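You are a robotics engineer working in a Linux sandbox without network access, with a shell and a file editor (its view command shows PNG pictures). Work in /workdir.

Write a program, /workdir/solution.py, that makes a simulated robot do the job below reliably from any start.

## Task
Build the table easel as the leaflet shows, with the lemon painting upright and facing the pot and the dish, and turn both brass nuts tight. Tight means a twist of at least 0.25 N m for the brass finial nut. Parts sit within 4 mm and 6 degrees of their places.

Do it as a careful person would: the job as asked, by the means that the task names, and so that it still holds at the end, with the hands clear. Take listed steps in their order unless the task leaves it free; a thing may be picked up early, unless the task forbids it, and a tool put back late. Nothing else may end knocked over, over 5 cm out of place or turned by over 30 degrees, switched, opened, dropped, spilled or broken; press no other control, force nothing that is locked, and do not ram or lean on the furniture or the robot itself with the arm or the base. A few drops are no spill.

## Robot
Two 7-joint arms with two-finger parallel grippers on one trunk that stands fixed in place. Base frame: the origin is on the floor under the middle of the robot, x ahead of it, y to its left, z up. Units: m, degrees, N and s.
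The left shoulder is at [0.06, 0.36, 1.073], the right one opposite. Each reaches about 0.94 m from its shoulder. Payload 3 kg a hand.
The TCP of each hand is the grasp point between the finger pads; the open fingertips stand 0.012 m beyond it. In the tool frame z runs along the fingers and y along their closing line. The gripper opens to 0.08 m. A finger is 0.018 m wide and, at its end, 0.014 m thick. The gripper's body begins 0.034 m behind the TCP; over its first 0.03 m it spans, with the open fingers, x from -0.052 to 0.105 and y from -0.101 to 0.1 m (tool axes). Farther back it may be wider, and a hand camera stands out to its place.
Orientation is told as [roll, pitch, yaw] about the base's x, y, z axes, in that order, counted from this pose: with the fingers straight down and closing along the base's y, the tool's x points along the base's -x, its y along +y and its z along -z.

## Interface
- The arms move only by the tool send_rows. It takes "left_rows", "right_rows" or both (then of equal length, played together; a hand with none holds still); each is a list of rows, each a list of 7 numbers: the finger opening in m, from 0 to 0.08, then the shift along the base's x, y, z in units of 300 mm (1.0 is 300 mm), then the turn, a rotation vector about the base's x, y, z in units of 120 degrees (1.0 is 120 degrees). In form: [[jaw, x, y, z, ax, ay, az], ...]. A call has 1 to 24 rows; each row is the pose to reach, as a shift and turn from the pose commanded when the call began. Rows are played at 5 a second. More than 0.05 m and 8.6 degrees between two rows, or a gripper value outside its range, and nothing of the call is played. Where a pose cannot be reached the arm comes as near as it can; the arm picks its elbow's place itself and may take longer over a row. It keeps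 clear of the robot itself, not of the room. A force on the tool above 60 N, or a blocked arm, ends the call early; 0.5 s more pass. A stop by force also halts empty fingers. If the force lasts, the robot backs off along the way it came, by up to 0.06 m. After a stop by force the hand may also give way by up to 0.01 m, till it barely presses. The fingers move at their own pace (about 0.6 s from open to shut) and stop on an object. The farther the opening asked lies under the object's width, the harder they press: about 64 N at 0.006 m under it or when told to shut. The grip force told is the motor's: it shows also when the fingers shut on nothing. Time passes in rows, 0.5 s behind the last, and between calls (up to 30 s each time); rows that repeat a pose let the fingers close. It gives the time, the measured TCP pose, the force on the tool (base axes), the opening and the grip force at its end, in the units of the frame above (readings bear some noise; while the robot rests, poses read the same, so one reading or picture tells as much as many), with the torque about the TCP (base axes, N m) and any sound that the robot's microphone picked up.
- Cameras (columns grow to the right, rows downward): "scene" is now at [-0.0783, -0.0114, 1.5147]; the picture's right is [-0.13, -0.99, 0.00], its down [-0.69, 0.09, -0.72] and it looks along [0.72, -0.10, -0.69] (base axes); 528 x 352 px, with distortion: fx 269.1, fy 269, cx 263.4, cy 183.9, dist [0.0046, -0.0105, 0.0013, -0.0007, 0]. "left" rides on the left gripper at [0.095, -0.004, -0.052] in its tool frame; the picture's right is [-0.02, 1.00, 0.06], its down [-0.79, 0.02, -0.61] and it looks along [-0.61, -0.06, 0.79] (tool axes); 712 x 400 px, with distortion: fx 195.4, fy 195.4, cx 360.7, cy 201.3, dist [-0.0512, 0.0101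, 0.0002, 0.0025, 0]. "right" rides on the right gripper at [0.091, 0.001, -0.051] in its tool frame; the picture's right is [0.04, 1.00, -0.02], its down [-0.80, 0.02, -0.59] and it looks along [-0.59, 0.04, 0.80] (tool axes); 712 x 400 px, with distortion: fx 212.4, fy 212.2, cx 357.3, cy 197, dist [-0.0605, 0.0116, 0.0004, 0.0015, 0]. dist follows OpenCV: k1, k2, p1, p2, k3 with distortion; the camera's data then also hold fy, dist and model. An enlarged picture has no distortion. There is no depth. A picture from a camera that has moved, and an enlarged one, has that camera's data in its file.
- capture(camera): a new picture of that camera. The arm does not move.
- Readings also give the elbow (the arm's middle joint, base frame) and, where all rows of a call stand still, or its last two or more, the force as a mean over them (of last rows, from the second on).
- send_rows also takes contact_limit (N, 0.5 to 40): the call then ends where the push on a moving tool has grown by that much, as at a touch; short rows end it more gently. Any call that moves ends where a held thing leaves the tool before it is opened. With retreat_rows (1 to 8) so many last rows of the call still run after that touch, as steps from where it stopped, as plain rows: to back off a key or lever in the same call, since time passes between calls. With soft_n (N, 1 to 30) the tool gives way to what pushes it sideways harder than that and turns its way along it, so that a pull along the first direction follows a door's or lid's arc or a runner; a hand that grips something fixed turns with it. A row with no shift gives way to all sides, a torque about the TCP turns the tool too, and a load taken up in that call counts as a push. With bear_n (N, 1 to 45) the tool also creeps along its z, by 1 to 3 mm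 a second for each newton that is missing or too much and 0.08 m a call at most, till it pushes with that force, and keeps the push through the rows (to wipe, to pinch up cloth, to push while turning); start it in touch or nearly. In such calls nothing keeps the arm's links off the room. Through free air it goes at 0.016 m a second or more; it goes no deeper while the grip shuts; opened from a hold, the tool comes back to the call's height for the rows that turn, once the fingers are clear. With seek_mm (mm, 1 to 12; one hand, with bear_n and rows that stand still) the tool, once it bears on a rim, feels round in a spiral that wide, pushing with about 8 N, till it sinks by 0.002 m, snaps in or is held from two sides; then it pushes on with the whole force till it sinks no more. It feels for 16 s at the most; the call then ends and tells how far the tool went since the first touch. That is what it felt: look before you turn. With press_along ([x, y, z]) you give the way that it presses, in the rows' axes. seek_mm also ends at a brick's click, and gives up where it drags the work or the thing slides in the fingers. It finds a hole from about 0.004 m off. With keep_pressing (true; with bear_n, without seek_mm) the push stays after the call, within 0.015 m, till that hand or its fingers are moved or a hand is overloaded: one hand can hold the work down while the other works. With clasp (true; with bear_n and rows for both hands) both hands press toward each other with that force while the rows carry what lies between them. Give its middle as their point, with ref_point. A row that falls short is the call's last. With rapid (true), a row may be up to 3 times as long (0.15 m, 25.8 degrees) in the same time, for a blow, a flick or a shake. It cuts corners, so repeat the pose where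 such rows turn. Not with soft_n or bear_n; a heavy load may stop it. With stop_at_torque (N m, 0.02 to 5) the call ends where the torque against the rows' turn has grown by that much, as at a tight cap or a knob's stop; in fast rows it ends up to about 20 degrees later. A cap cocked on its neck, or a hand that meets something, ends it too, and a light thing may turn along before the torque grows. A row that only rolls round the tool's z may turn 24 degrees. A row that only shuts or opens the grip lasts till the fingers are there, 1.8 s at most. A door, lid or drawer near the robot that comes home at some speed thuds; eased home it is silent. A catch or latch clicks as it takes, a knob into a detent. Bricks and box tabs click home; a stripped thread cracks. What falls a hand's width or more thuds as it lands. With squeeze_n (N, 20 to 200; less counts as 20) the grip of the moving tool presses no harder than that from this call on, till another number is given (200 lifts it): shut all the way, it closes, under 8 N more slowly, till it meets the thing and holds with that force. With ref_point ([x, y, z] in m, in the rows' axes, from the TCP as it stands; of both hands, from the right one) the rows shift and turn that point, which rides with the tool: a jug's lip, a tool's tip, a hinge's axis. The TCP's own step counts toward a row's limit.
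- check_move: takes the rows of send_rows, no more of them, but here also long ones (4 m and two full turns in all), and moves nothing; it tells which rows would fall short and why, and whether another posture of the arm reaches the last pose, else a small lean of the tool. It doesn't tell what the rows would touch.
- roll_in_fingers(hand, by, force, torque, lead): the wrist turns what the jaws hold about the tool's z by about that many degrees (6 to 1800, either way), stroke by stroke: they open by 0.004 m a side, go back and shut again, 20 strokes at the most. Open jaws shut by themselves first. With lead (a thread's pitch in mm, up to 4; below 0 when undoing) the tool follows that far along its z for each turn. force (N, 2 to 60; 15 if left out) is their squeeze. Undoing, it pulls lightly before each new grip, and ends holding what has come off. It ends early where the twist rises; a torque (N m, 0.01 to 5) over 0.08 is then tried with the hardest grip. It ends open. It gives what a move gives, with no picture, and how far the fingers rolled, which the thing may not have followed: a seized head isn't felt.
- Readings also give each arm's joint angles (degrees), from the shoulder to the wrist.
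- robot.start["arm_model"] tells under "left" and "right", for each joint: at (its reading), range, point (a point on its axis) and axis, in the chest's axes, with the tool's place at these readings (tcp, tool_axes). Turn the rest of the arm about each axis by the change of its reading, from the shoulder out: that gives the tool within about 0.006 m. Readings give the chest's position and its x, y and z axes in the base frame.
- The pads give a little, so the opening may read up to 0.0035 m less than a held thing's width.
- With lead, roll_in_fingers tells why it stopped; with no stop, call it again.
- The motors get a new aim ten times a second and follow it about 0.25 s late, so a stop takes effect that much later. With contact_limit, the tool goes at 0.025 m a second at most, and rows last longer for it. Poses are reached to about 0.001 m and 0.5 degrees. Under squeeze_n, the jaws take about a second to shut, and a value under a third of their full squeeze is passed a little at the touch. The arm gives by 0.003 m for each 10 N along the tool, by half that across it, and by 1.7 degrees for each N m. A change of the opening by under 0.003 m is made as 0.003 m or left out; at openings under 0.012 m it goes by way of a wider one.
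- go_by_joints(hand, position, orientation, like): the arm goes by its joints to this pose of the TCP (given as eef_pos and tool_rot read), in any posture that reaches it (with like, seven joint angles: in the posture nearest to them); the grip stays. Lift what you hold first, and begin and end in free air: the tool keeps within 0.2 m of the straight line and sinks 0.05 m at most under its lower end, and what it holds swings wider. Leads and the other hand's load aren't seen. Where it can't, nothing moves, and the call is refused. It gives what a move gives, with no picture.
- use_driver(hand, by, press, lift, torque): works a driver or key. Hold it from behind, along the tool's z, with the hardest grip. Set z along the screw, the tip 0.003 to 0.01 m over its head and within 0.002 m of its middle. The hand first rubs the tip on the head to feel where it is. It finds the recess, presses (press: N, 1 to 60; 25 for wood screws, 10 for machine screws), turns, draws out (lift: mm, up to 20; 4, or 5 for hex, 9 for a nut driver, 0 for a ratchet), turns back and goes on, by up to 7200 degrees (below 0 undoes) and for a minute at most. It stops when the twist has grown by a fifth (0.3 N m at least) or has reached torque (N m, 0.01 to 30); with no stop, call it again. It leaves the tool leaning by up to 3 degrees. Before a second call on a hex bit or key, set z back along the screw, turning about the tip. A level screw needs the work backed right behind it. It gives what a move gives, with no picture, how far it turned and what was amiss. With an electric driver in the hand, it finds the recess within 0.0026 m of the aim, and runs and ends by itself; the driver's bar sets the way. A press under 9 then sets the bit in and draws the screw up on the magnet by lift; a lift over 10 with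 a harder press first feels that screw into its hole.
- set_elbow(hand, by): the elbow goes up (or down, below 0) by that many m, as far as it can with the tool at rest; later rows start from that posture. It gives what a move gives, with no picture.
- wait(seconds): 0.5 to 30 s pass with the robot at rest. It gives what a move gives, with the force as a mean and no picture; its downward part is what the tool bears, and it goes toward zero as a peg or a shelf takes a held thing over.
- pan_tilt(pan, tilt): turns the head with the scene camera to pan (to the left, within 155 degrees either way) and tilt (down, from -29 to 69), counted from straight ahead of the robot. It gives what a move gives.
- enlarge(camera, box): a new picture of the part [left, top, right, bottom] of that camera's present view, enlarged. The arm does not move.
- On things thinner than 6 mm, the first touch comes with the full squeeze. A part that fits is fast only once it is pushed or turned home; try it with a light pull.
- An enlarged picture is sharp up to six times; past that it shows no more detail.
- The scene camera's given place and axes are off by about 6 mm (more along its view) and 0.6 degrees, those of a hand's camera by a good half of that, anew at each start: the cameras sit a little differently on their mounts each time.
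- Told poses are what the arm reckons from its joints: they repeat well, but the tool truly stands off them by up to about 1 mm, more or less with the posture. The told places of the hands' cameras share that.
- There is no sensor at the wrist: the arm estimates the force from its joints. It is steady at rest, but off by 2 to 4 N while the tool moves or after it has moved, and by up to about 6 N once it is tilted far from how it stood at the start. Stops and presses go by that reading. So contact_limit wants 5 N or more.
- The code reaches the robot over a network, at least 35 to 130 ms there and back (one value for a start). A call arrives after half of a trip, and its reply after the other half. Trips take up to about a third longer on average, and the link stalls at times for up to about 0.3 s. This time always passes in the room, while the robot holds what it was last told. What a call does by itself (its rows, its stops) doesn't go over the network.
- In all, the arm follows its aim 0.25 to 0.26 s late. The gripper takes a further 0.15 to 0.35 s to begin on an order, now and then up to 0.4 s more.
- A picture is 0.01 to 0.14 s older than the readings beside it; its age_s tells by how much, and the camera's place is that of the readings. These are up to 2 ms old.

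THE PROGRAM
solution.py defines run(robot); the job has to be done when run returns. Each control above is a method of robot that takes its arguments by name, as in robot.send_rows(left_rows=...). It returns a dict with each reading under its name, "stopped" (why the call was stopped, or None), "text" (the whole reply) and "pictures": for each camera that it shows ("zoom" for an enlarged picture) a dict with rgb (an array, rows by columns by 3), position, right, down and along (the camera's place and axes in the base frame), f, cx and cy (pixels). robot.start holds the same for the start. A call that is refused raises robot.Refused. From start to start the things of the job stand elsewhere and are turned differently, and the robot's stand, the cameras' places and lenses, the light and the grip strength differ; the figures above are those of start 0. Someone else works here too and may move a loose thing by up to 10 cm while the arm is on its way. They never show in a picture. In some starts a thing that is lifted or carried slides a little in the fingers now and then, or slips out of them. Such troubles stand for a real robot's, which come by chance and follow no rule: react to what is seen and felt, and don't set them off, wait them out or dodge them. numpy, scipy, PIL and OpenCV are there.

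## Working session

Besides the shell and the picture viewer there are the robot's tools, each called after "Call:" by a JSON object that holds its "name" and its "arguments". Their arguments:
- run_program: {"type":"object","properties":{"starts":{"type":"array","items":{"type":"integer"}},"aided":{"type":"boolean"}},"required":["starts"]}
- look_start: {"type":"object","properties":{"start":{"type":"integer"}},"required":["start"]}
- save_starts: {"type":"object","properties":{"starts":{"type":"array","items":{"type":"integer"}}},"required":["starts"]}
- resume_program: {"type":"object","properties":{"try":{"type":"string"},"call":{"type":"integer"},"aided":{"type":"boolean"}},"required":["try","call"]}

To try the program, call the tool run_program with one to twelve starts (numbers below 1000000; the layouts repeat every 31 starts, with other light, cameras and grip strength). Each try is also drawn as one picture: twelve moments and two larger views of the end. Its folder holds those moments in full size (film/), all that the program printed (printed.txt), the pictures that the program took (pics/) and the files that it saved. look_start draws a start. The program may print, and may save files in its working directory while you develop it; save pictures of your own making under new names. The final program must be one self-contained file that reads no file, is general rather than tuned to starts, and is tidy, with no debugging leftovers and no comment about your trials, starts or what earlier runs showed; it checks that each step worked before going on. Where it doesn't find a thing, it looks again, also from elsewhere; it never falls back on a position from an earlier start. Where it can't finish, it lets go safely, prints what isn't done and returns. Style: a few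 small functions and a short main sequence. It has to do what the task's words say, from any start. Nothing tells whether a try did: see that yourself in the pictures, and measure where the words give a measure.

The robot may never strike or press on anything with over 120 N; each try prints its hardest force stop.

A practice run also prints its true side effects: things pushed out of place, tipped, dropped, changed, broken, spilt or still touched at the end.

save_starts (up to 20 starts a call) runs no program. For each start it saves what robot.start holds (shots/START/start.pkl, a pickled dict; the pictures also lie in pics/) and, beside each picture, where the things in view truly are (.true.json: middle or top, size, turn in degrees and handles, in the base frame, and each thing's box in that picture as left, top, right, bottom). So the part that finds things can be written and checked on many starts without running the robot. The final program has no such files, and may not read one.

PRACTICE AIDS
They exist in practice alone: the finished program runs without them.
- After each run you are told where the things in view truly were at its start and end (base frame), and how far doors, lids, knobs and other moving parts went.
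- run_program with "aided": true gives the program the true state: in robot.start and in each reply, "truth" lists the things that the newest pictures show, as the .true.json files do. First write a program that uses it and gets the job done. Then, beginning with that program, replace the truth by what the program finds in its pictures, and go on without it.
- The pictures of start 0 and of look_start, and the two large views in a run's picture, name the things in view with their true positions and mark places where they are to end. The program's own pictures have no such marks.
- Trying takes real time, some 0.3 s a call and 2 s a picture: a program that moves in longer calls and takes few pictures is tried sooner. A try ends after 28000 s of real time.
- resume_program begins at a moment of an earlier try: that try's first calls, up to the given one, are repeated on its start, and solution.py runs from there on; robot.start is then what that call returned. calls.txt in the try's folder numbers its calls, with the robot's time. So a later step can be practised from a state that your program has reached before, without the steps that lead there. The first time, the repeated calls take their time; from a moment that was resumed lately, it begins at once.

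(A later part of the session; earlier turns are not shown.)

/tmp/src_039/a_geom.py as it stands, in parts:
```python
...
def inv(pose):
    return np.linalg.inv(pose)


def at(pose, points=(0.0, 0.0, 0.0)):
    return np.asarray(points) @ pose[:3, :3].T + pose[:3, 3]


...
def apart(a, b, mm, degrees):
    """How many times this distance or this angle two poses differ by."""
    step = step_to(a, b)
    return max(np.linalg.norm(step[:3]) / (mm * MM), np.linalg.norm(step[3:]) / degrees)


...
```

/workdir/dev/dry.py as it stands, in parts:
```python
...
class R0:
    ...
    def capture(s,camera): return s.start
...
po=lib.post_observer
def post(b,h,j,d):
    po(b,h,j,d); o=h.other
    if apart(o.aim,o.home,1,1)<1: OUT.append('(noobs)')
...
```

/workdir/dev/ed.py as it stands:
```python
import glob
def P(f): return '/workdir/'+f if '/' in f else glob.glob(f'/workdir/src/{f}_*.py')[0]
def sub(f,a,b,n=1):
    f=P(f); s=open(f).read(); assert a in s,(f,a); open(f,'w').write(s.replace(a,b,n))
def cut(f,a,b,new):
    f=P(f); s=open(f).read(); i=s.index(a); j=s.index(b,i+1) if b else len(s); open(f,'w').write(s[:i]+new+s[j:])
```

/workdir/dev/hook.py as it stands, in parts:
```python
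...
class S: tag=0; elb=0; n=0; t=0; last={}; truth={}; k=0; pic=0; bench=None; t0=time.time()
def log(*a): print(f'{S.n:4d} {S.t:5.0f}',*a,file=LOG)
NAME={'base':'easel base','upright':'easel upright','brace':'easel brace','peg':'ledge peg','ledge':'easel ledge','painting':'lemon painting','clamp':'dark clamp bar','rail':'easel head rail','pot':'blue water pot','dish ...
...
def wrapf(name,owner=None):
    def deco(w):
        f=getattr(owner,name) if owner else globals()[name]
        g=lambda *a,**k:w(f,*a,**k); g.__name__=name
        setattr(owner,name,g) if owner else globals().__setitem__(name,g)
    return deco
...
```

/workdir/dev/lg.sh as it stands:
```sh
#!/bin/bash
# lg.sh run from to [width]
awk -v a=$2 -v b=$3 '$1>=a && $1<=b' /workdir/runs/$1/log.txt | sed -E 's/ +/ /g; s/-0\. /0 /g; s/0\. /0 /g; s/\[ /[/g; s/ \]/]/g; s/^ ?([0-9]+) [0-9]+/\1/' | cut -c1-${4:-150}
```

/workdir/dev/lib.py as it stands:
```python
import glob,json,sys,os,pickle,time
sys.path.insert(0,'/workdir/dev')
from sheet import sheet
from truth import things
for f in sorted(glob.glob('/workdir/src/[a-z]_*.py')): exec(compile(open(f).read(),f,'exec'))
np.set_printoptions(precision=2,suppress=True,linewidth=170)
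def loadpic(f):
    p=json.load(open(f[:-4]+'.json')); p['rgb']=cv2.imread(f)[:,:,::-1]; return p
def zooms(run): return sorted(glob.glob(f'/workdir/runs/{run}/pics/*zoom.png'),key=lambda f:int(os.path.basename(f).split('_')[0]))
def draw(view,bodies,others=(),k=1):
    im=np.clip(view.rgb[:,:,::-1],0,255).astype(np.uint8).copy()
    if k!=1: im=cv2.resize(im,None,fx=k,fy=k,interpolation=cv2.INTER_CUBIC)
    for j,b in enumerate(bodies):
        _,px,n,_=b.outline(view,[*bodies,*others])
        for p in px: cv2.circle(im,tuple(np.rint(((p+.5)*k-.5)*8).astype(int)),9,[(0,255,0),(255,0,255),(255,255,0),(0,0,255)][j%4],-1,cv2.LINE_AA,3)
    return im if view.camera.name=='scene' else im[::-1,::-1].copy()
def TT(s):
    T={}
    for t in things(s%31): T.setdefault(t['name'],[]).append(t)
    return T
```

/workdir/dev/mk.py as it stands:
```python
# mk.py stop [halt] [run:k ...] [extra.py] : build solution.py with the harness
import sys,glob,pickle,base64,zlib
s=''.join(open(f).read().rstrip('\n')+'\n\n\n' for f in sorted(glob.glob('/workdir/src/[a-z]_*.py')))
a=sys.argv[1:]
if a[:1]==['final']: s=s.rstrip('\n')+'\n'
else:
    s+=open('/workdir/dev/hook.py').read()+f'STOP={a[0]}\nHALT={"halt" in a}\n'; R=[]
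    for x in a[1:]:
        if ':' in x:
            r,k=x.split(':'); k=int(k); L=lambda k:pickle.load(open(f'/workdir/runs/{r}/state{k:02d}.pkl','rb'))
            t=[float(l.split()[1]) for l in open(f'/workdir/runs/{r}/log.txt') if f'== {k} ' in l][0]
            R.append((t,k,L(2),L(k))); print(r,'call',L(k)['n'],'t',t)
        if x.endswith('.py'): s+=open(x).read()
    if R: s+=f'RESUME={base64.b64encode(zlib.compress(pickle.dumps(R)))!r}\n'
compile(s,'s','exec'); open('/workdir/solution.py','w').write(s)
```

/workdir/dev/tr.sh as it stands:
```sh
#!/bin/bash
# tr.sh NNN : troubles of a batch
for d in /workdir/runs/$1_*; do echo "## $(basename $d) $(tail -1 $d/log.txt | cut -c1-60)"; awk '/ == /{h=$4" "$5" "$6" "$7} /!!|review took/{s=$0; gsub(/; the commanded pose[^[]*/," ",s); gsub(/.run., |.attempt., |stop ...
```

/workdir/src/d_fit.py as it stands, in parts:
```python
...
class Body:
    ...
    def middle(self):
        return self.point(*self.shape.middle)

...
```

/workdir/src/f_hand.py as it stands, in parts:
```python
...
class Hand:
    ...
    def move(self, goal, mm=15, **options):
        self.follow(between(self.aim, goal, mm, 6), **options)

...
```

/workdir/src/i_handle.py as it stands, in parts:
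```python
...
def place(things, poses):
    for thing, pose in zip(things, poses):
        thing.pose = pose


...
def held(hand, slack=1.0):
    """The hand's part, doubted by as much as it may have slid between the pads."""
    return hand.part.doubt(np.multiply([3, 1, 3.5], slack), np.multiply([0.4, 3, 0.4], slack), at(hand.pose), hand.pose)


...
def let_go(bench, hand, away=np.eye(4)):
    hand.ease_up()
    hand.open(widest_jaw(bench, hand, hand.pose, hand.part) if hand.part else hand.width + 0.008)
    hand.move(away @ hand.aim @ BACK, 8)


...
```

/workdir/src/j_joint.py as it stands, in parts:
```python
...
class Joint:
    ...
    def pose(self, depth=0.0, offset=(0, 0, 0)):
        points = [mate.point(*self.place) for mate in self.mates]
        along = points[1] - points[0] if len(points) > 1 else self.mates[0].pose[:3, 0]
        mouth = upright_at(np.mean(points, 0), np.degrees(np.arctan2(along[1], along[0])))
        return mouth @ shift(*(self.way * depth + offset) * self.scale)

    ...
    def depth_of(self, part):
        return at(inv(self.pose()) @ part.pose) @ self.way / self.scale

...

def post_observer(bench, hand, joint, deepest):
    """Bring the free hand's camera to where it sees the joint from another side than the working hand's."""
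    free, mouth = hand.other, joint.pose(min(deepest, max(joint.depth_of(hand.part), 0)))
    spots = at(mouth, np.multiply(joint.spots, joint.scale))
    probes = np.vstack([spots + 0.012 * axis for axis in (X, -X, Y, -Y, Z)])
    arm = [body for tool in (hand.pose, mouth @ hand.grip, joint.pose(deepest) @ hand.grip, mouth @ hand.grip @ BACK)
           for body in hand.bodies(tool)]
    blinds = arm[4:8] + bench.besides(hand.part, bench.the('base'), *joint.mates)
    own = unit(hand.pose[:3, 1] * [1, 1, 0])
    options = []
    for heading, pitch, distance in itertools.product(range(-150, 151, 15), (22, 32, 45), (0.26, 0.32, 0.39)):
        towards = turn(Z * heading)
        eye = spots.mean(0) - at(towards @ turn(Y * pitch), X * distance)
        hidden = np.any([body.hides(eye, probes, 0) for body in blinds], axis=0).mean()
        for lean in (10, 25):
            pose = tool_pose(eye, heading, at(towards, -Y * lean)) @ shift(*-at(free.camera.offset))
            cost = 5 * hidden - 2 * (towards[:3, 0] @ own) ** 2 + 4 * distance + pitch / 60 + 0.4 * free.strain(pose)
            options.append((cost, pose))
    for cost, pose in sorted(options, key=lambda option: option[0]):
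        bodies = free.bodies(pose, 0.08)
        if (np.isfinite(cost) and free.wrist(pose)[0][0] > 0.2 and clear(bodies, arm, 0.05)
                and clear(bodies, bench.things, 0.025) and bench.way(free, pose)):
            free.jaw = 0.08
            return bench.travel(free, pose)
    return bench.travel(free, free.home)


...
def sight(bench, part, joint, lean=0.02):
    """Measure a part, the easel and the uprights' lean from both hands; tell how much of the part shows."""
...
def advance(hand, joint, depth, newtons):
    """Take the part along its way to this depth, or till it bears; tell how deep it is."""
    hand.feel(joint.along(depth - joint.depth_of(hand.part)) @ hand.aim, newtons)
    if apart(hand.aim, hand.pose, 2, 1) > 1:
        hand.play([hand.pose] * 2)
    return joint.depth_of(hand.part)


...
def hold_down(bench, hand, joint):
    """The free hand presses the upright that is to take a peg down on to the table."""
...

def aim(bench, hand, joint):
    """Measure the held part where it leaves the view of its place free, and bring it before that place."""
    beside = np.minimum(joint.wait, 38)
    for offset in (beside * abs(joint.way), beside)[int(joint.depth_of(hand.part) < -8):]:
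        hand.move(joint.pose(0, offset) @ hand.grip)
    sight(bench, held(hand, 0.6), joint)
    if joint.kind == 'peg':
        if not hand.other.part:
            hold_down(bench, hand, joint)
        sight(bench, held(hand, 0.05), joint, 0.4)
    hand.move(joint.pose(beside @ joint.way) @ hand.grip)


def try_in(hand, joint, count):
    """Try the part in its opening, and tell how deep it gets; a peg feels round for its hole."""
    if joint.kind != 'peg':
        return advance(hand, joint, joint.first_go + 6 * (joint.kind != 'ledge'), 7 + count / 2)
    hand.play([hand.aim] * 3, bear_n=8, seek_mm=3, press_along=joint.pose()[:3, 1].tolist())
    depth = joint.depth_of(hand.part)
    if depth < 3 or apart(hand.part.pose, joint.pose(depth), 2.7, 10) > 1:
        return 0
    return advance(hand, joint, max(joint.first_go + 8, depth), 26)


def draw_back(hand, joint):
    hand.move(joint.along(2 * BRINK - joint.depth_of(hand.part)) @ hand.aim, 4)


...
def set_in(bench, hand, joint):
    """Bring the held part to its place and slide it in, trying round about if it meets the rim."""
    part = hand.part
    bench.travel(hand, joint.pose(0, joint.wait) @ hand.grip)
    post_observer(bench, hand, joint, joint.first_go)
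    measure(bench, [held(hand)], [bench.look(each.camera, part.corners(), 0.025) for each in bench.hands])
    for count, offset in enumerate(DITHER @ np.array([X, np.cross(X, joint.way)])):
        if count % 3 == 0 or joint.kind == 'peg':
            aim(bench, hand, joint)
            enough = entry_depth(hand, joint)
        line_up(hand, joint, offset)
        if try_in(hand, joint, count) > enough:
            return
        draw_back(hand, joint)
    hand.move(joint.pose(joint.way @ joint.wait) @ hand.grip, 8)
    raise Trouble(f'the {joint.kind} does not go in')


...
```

```bash
cd /workdir/runs; grep -h "advance peg" 045_*/log.txt 054_*/log.txt 058_*/log.txt 061_*/log.txt | sed 's/\[/ /g' | awk '{k=($7>15)?"deep":($7>8.5?"mid":"shallow"); n[k]++; x[k]+=$6*$6; z[k]+=$8*$8; m[k]+=$8} END{for(k in n) print k,n[k],sqrt(x[k]/n[k]),sqrt(z[k]/n[k]),m[k]/n[k]}'
cd ../dev; cat > e.py <<'EOF'
from ed import *
cut('j','def aim(','def draw_back(','''def aim(bench, hand, joint):
    """Measure the held part where it leaves the view of its place free, and bring it before that place."""
    beside = np.minimum(joint.wait, 38)
    for offset in (beside * abs(joint.way), beside)[int(joint.depth_of(hand.part) < -8):]:
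        hand.move(joint.pose(0, offset) @ hand.grip)
    if hand.other.part:
        let_go(bench, hand.other)
        post_observer(bench, hand, joint)
    sight(bench, held(hand, 0.6), joint)
    if joint.kind == 'peg':
        hold_down(bench, hand, joint)
        sight(bench, held(hand, 0.05), joint, 0.4)
    hand.move(joint.pose(beside @ joint.way) @ hand.grip)


def try_in(hand, joint, count):
    """Try the part in its opening, and tell how deep it gets; a peg feels round for its hole."""
    if joint.kind != 'peg':
        return advance(hand, joint, joint.first_go + 6 * (joint.kind != 'ledge'), 7 + count / 2)
    hand.play([hand.aim] * 3, bear_n=16, seek_mm=1.5 + count % 2, press_along=joint.pose()[:3, 1].tolist())
    depth = joint.depth_of(hand.part)
    if depth < 3 or apart(hand.part.pose, joint.pose(depth), 2.7, 10) > 1:
        return 0
    return advance(hand, joint, max(joint.first_go + 8, depth), 26)


''')
sub('j','def post_observer(bench, hand, joint, deepest):','def post_observer(bench, hand, joint):')
sub('j','    free, mouth = hand.other, joint.pose(min(deepest, max(joint.depth_of(hand.part), 0)))','    free, mouth, inside = hand.other, joint.pose(), joint.pose(joint.first_go)')
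sub('j','joint.pose(deepest) @ hand.grip','inside @ hand.grip')
sub('j','post_observer(bench, hand, joint, joint.first_go)','post_observer(bench, hand, joint)')
sub('dev/dry.py','def post(b,h,j,d):\n    po(b,h,j,d)','def post(b,h,j):\n    po(b,h,j)')
EOF
python e.py; cat > pegtruth.py <<'EOF'
@wrapf('try_in')
def _(f,h,j,c):
    if j.kind!='peg': return f(h,j,c)
    def st(tag):
        h.robot.capture(camera=h.name); T=S.truth; Rm=j.pose()[:3,:3]
        p,u=(min(T[NAME[k]],key=lambda t:np.linalg.norm(at(h.pose)-t['centre'])) for k in ('peg','upright'))
        log('PT',tag,'F',np.array(h.force)@Rm,'true',at(inv(j.pose()),p['centre'])*1e3,p.get('tilt'),'model',at(inv(j.pose()),h.part.middle())*1e3,'upr',at(inv(j.pose()),u['centre'])[:2]*1e3)
    pl=h.play
    def play(*a,**k): r=pl(*a,**k); st('seek' if 'seek_mm' in k else ''); return r
    st('start'); h.play=play
    try: return f(h,j,c)
    finally: del h.play
EOF
python mk.py 8 pegtruth.py
```

```text
shallow 19 1.13509 1.18144 0.252632
deep 29 0.649137 0.823575 0.5
mid 42 0.72752 1.15398 0.159524
```

Call:
{"name": "run_program", "arguments": {"starts": [271,272], "aided": true}}

```text
start 271: the program ran to its end; ended at 790 s after 546 calls; force stops 0; side effects: the hand isn't clear of easel post; picture: runs/062_start271/film.png
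truly, at the start (base frame, m): easel base middle [0.744, 0.03, 0.743], turned -108.0 degrees; easel upright middle [0.858, -0.154, 0.841], turned 88.0 degrees; easel brace middle [0.802, -0.152, 0.774], turned -92.0 degrees; ledge peg middle [0.685, -0.303, 0.734], turned 36.0 degrees; easel upright middle [0.857, -0.209, 0.841], turned 88.0 degrees; easel brace middle [0.8, -0.207, 0.774], turned -92.0 degrees; ledge peg middle [0.632, -0.189, 0.734], turned -61.0 degrees; easel ledge middle [0.745, 0.184, 0.738], turned -16.0 degrees; lemon painting middle [0.575, 0.212, 0.777], turned 91.0 degrees; dark clamp bar middle [0.77, 0.256, 0.738], turned -8.0 degrees; easel head rail middle [0.695, 0.34, 0.737], turned -3.0 degrees; blue water pot middle [0.718, -0.179, 0.75], turned -46.0 degrees; white paint dish middle [0.787, -0.343, 0.739], turned 38.0 degrees; brass finial nut middle [0.556, -0.013, 0.737], turned -90.0 degrees; brass finial nut middle [0.579, -0.349, 0.737], turned -109.0 degrees; slotted block middle [0.575, 0.212, 0.74], turned -89.0 degrees
truly, at the end (base frame, m): easel base middle [0.646, -0.017, 0.743], turned -103.0 degrees; easel upright middle [0.654, -0.094, 0.841], turned -103.0 degrees; easel brace middle [0.721, 0.041, 0.77], turned -103.0 degrees; ledge peg middle [0.681, 0.05, 0.806], turned -102.0 degrees; easel upright middle [0.686, 0.049, 0.841], turned -103.0 degrees; easel brace middle [0.689, -0.101, 0.77], turned -103.0 degrees; ledge peg middle [0.558, -0.261, 0.734], turned -60.0 degrees; easel ledge middle [0.745, 0.184, 0.738], turned -16.0 degrees; lemon painting middle [0.575, 0.212, 0.777], turned 91.0 degrees; dark clamp bar middle [0.77, 0.256, 0.738], turned -8.0 degrees; easel head rail middle [0.695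, 0.34, 0.737], turned -3.0 degrees; blue water pot middle [0.718, -0.179, 0.75], turned -46.0 degrees; white paint dish middle [0.787, -0.343, 0.739], turned 38.0 degrees; brass finial nut middle [0.641, 0.14, 0.737], turned 27.0 degrees; brass finial nut middle [0.579, -0.349, 0.737], turned -109.0 degrees; slotted block middle [0.575, 0.212, 0.74], turned -89.0 degrees

start 272: the program ran to its end; ended at 834 s after 575 calls; force stops 0; side effects: the hand isn't clear of easel post; picture: runs/062_start272/film.png
truly, at the start (base frame, m): easel base middle [0.774, 0.063, 0.754], turned -89.0 degrees; easel upright middle [0.88, -0.089, 0.855], turned 113.0 degrees; easel brace middle [0.827, -0.112, 0.786], turned -67.0 degrees; ledge peg middle [0.602, -0.146, 0.745], turned 141.0 degrees; easel upright middle [0.902, -0.141, 0.855], turned 113.0 degrees; easel brace middle [0.849, -0.163, 0.786], turned -67.0 degrees; ledge peg middle [0.639, -0.261, 0.745], turned -28.0 degrees; easel ledge middle [0.795, 0.231, 0.749], turned -4.0 degrees; lemon painting middle [0.599, 0.251, 0.789], turned 96.0 degrees; dark clamp bar middle [0.743, 0.313, 0.748], turned -14.0 degrees; easel head rail middle [0.848, 0.401, 0.747], turned 18.0 degrees; blue water pot middle [0.757, -0.284, 0.761], turned 32.0 degrees; white paint dish middle [0.724, -0.131, 0.75], turned -19.0 degrees; brass finial nut middle [0.699, -0.211, 0.747], turned -65.0 degrees; brass finial nut middle [0.638, -0.041, 0.747], turned -107.0 degrees; slotted block middle [0.599, 0.251, 0.751], turned -84.0 degrees
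truly, at the end (base frame, m): easel base middle [0.646, -0.02, 0.754], turned -104.0 degrees; easel upright middle [0.688, 0.047, 0.855], turned -104.0 degrees; easel brace middle [0.688, -0.107, 0.782], turned -104.0 degrees; ledge peg middle [0.681, -0.321, 0.745], turned 120.0 degrees; easel upright middle [0.653, -0.099, 0.855], turned -103.0 degrees; easel brace middle [0.723, 0.039, 0.782], turned -104.0 degrees; ledge peg middle [0.683, 0.048, 0.819], turned -104.0 degrees; easel ledge middle [0.795, 0.231, 0.749], turned -4.0 degrees; lemon painting middle [0.599, 0.251, 0.789], turned 96.0 degrees; dark clamp bar middle [0.743, 0.313, 0.748], turned -14.0 degrees; easel head rail middle [0.848, 0.401, 0.747], turned 18.0 degrees; blue water pot middle [0.757, -0.284, 0.761], turned 32.0 degrees; white paint dish middle [0.6, -0.34, 0.75], turned -7.0 degrees; brass finial nut middle [0.699, -0.211, 0.747], turned -65.0 degrees; brass finial nut middle [0.58, 0.379, 0.747], turned -93.0 degrees; slotted block middle [0.599, 0.251, 0.751], turned -84.0 degrees
```

```bash
cd /workdir; dev/tr.sh 062 150; for r in 271 272; do dev/lg.sh 062_start$r 0 9999 220 | grep "PT\|first touch\|SITS peg\|advance peg" | sed 's/> send_rows the [a-z]* tool went since the first touch//; s/stopped in row . ([a-z]* hand)//' | cut -c1-140 | head -16; done
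```

```text
## 062_start271  546   789 END elb 0.3612 real 703 cpu 54
## 062_start272  575   833 END elb 0.375 real 733 cpu 58
513 PT start F [2.2 -2.4 0.6] true [0.1 -0.3 -0.2] 1 model [0 -0.4 0.1] upr [-0.3 34.7]
514 : [0.0031, -0.0007, 0.0002]
515 PT seek F [1.4 -9.9 0.7] true [0.1 8. -1.2] 1 model [-0.3 7.9 -0.4] upr [0.5 35.9]
517 PT F [5.4 -26.9 2.1] true [-1.1 12.8 -1.2] 1 model [-1.2 13.4 -0.6] upr [-0.5 39.8]
519 PT F [1.2 -10.8 0.1] true [-1.1 12.8 -1.2] 0 model [-1.1 13.2 -0.7] upr [-0.2 38.8]
519 advance peg from [-0.3 5.7 -0.3 -0.4 -1.3 0.2] to 19 got 11.3
546 SITS peg [0.1 0.9 0.5 0.6 -0.3 0]
541 PT start F [0.6 1.6 -0.5] true [0.4 -0.7 -0.3] 1 model [-0.3 -0.1 0.1] upr [-0.4 36.2]
542 : [0.0036, -0.0009, -0.0001]
543 PT seek F [1.1 -8.6 -0.2] true [0 9.5 -0.3] 2 model [-0.6 9.8 -0.6] upr [0.6 36.4]
545 PT F [4. -20.9 -0.2] true [-0.2 14.6 -0.3] 1 model [-1.1 14.8 -0.6] upr [-0.6 37.2]
547 PT F [-0.8 -5.1 -3.1] true [-0.2 14.6 -0.3] 1 model [-1. 14.8 -0.5] upr [0.3 37.4]
547 advance peg from [-0.6 7.6 -0.6 0.1 -1.3 0.2] to 19 got 12.5
575 SITS peg [0.2 0.7 0 0.4 0.7 0]
```

```bash
cd /workdir; grep -n "def toppled" -A3 src/d_fit.py; grep -n "def holes" -A8 src/b_shape.py; grep -n "def standing" -A5 src/*.py; cat dev/drop.py; python - <<'EOF'
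import cv2
im=cv2.imread('/workdir/runs/061_start284/m0912.jpg'); cv2.imwrite('/tmp/s.jpg',im)
EOF
```

```text
24:    def toppled(self):
25-        return tilt_of(self.pose) > 45
26-
27-    def ride_on(self, carrier):
56:    def holes(self, outlines, level, axis='z', facing=1):
57-        """Add the mouths of holes in a face."""
58-        frame = self.ACROSS[axis]
59-        for outline in outlines:
60-            ring = np.c_[outline, np.full(len(outline), level)] @ frame
61-            for i in range(len(ring)):
62-                self.edge(ring[i - 1], ring[i], facing * frame[2], facing * frame[2])
63-        return self
64-
src/e_find.py:50:def standing(body, mm, degrees=3):
src/e_find.py-51-    """Doubt the pose of a thing that stands on something level; an upright may lean a little."""
src/e_find.py-52-    lean = 0.5 * (body.kind == 'upright')
src/e_find.py-53-    return body.doubt(np.multiply(mm, [1, 1, 0.3]), [lean, lean, degrees], axes=np.eye(4))
src/e_find.py-54-
src/e_find.py-55-
DROPS={}
def plan_drops(B):
    r=np.random.default_rng(int(abs(B.hands[0].robot.start['left_eef_pos'][0])*1e4))
    return {int(r.choice(ks)):r.uniform(0,.03) for ks in DROPSETS}
@wrapf('lift')
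def _(f,B,part,hold):
    f(B,part,hold); h=hold.hand
    if not DROPS: DROPS.update(plan_drops(B)); DROPS[0]=0
    if S.k in DROPS and part.kind==(['']*3+[k for k,_ in FRAME]+['']+[k for k,_ in MOUNT]+['']+[k for k,_ in WARE])[S.k]:
        z=DROPS.pop(S.k); h.move(shift(0,0,z)@h.aim); log('!! DROP',part.kind,round(z*1e3))
        h.robot.send_rows(**{h.name+'_rows':[[min(h.width+.005,.08),0,0,0,0,0,0]]*2+[[min(h.width+.005,.08),0,0,.02*i,0,0,0] for i in range(4)]})
        h.note(h.robot.send_rows(**{h.name+'_rows':[[0,0,0,0,0,0,0]]*3}))
DROPSETS=[(8,9),(10,12,13),(10,12,13),(14,15),(17,18)]
```

View /tmp/s.jpg

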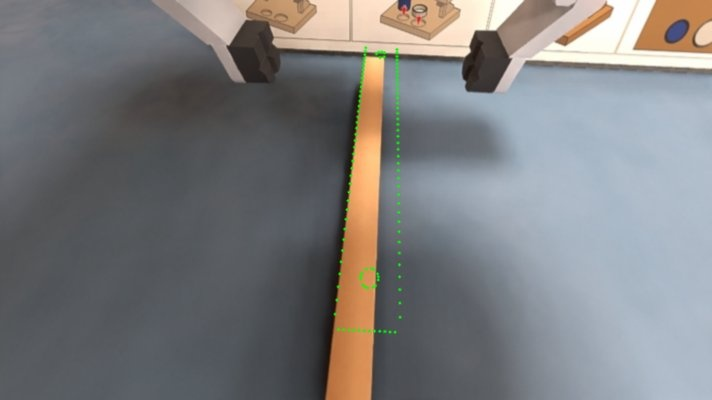

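```bash
cd /workdir; sed -n '56,90p' src/e_find.py; grep -n "def agreement" -A12 src/d_fit.py
```

```text
def best_of(guesses, views, others, mm=1.5, degrees=3):
    """The guess that agrees best with the pictures once it is fitted to them, and how well it does."""
    for guess in guesses:
        search(standing(guess, mm, degrees), views, others)
    return max([(None, 0), *((guess, agreement(guess, views, others)) for guess in guesses)], key=lambda x: x[1])


def face_colours(body, side, xs, zs, views, others):
    """The colours on a grid of the body's front (side -1) or back (1), in each view that shows that face."""
    points = at(body.pose, [np.array([x, side * body.shape.corners[:, 1].max(), z]) * body.scale for x in xs for z in zs])
    return [view.colours(view.project(points[None]))[0] for view in views
            if side * unit(view.eye - points[0]) @ body.pose[:3, 1] > 0.25 and view.shows(points).all()
            and not any(other.hides(view.eye, points, 0).any() for other in (*others, *view.blinds))]


def orient_upright(upright, views, others):
    """Turn an upright's model so that its cross hole lies where the pictures show a break in the grain."""
    def roughness(angle):
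        turned, levels = upright.copy(upright.pose @ turn(Z * angle)), PEG_LEVEL + np.arange(-8, 9)
        lines = [np.log(colours.sum(1) + 30) for side in (-1, 1) for colours in face_colours(turned, side, [0], levels, views, others)]
        return np.mean([abs(line[4:] - line[:-4]).max() for line in lines] or [0.12])

    upright.pose = upright.pose @ turn(Z * max((0, 90), key=roughness))


def orient_painting(painting, views, others):
    """Turn the painting's model so that its front is the face with the lemons, not the plain one."""
    votes = sum(side if np.log((colours[:, 2] + 10) / (colours[:, 0] + 10)).std() > 0.22 else -side for side in (-1, 1)
                for colours in face_colours(painting, side, range(-48, 49, 3), range(26, 80, 3), views, others))
    painting.pose = painting.pose @ turn(Z * (180 if votes > 0 else 0))


210:def agreement(body, views, others=()):
211-    """The share of the body's outline that lies on edges in the pictures."""
212-    found = [match(body, view, others, 3) for view in views]
213-    hits = np.concatenate([(np.abs(offset) < 1.6) * np.clip(strength * 5 - 0.6, 0, 1)
214-                           for _, _, offset, strength in found])
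215-    return hits.sum() / max(len(hits), 20)
216-
217-
218-def refine(bodies, views, others=(), calibrate=False, radii=(6, 4, 3, 3, 2)):
219-    """Least squares on the bodies' poses and the views' small errors; to calibrate, on mounts and scale too."""
220-    cameras = list(dict.fromkeys(view.camera for view in views)) if calibrate else []
221-    blocks = {key: slice(6 * i, 6 * i + 6) for i, key in enumerate([*bodies, *views, *cameras])}
222-    total = np.zeros(6 * len(blocks) + 1)
```

```bash
cd /workdir; ls; ls dev src; wc -l src/*; cat dev/mk.py; cat dev/ed.py
```

```text
dev
pics
runs
shots
solution.py
src
start0
dev:
a1.py
a2.py
b1.py
base0.py
base1.py
c1.py
c2.py
c3.py
c4.py
c5.py
c6.py
c7.py
c8.py
c9.py
cal2.pkl
cal21.pkl
d2.py
d3.py
d4.py
d5.py
dbg.py
drop.py
dry.py
dry2.py
dsum.sh
e.py
e1.py
e2.py
e3.py
e4.py
e5.py
e6.py
e7.py
e8.py
ed.py
elb.py
fa.py
fa2.py
fb.py
fc.py
fd.py
fe.py
ff.py
fg.py
fh.py
fi.py
fj.py
fs.py
g1.py
halt.py
hook.py
lay.png
lay.py
lg.sh
lib.py
mk.py
mx.sh
o1.py
o2.py
o3.py
p1.py
p2.py
p3.py
par.sh
pegtruth.py
q.py
r1.py
rect2.npy
rect21.npy
rm.py
s.png
s1.py
s2.png
s2.py
s3.png
s3.py
s4.py
sheet.py
st.py
stats0.py
tq.py
tr.sh
truth.py
xlib.py

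src:
a_geom.py
b_shape.py
c_parts.py
d_fit.py
e_find.py
f_hand.py
g_plan.py
h_bench.py
i_handle.py
j_joint.py
k_main.py
   87 src/a_geom.py
   72 src/b_shape.py
   57 src/c_parts.py
  255 src/d_fit.py
   87 src/e_find.py
  216 src/f_hand.py
  116 src/g_plan.py
  254 src/h_bench.py
  227 src/i_handle.py
  427 src/j_joint.py
   65 src/k_main.py
 1863 total
# mk.py stop [halt] [run:k ...] [extra.py] : build solution.py with the harness
import sys,glob,pickle,base64,zlib
s=''.join(open(f).read().rstrip('\n')+'\n\n\n' for f in sorted(glob.glob('/workdir/src/[a-z]_*.py')))
a=sys.argv[1:]
if a[:1]==['final']: s=s.rstrip('\n')+'\n'
else:
    s+=open('/workdir/dev/hook.py').read()+f'STOP={a[0]}\nHALT={"halt" in a}\n'; R=[]
    for x in a[1:]:
        if ':' in x:
            r,k=x.split(':'); k=int(k); L=lambda k:pickle.load(open(f'/workdir/runs/{r}/state{k:02d}.pkl','rb'))
            t=[float(l.split()[1]) for l in open(f'/workdir/runs/{r}/log.txt') if f'== {k} ' in l][0]
            R.append((t,k,L(2),L(k))); print(r,'call',L(k)['n'],'t',t)
        if x.endswith('.py'): s+=open(x).read()
    if R: s+=f'RESUME={base64.b64encode(zlib.compress(pickle.dumps(R)))!r}\n'
compile(s,'s','exec'); open('/workdir/solution.py','w').write(s)
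import glob
def P(f): return '/workdir/'+f if '/' in f else glob.glob(f'/workdir/src/{f}_*.py')[0]
def sub(f,a,b,n=1):
    f=P(f); s=open(f).read(); assert a in s,(f,a); open(f,'w').write(s.replace(a,b,n))
def cut(f,a,b,new):
    f=P(f); s=open(f).read(); i=s.index(a); j=s.index(b,i+1) if b else len(s); open(f,'w').write(s[:i]+new+s[j:])
```

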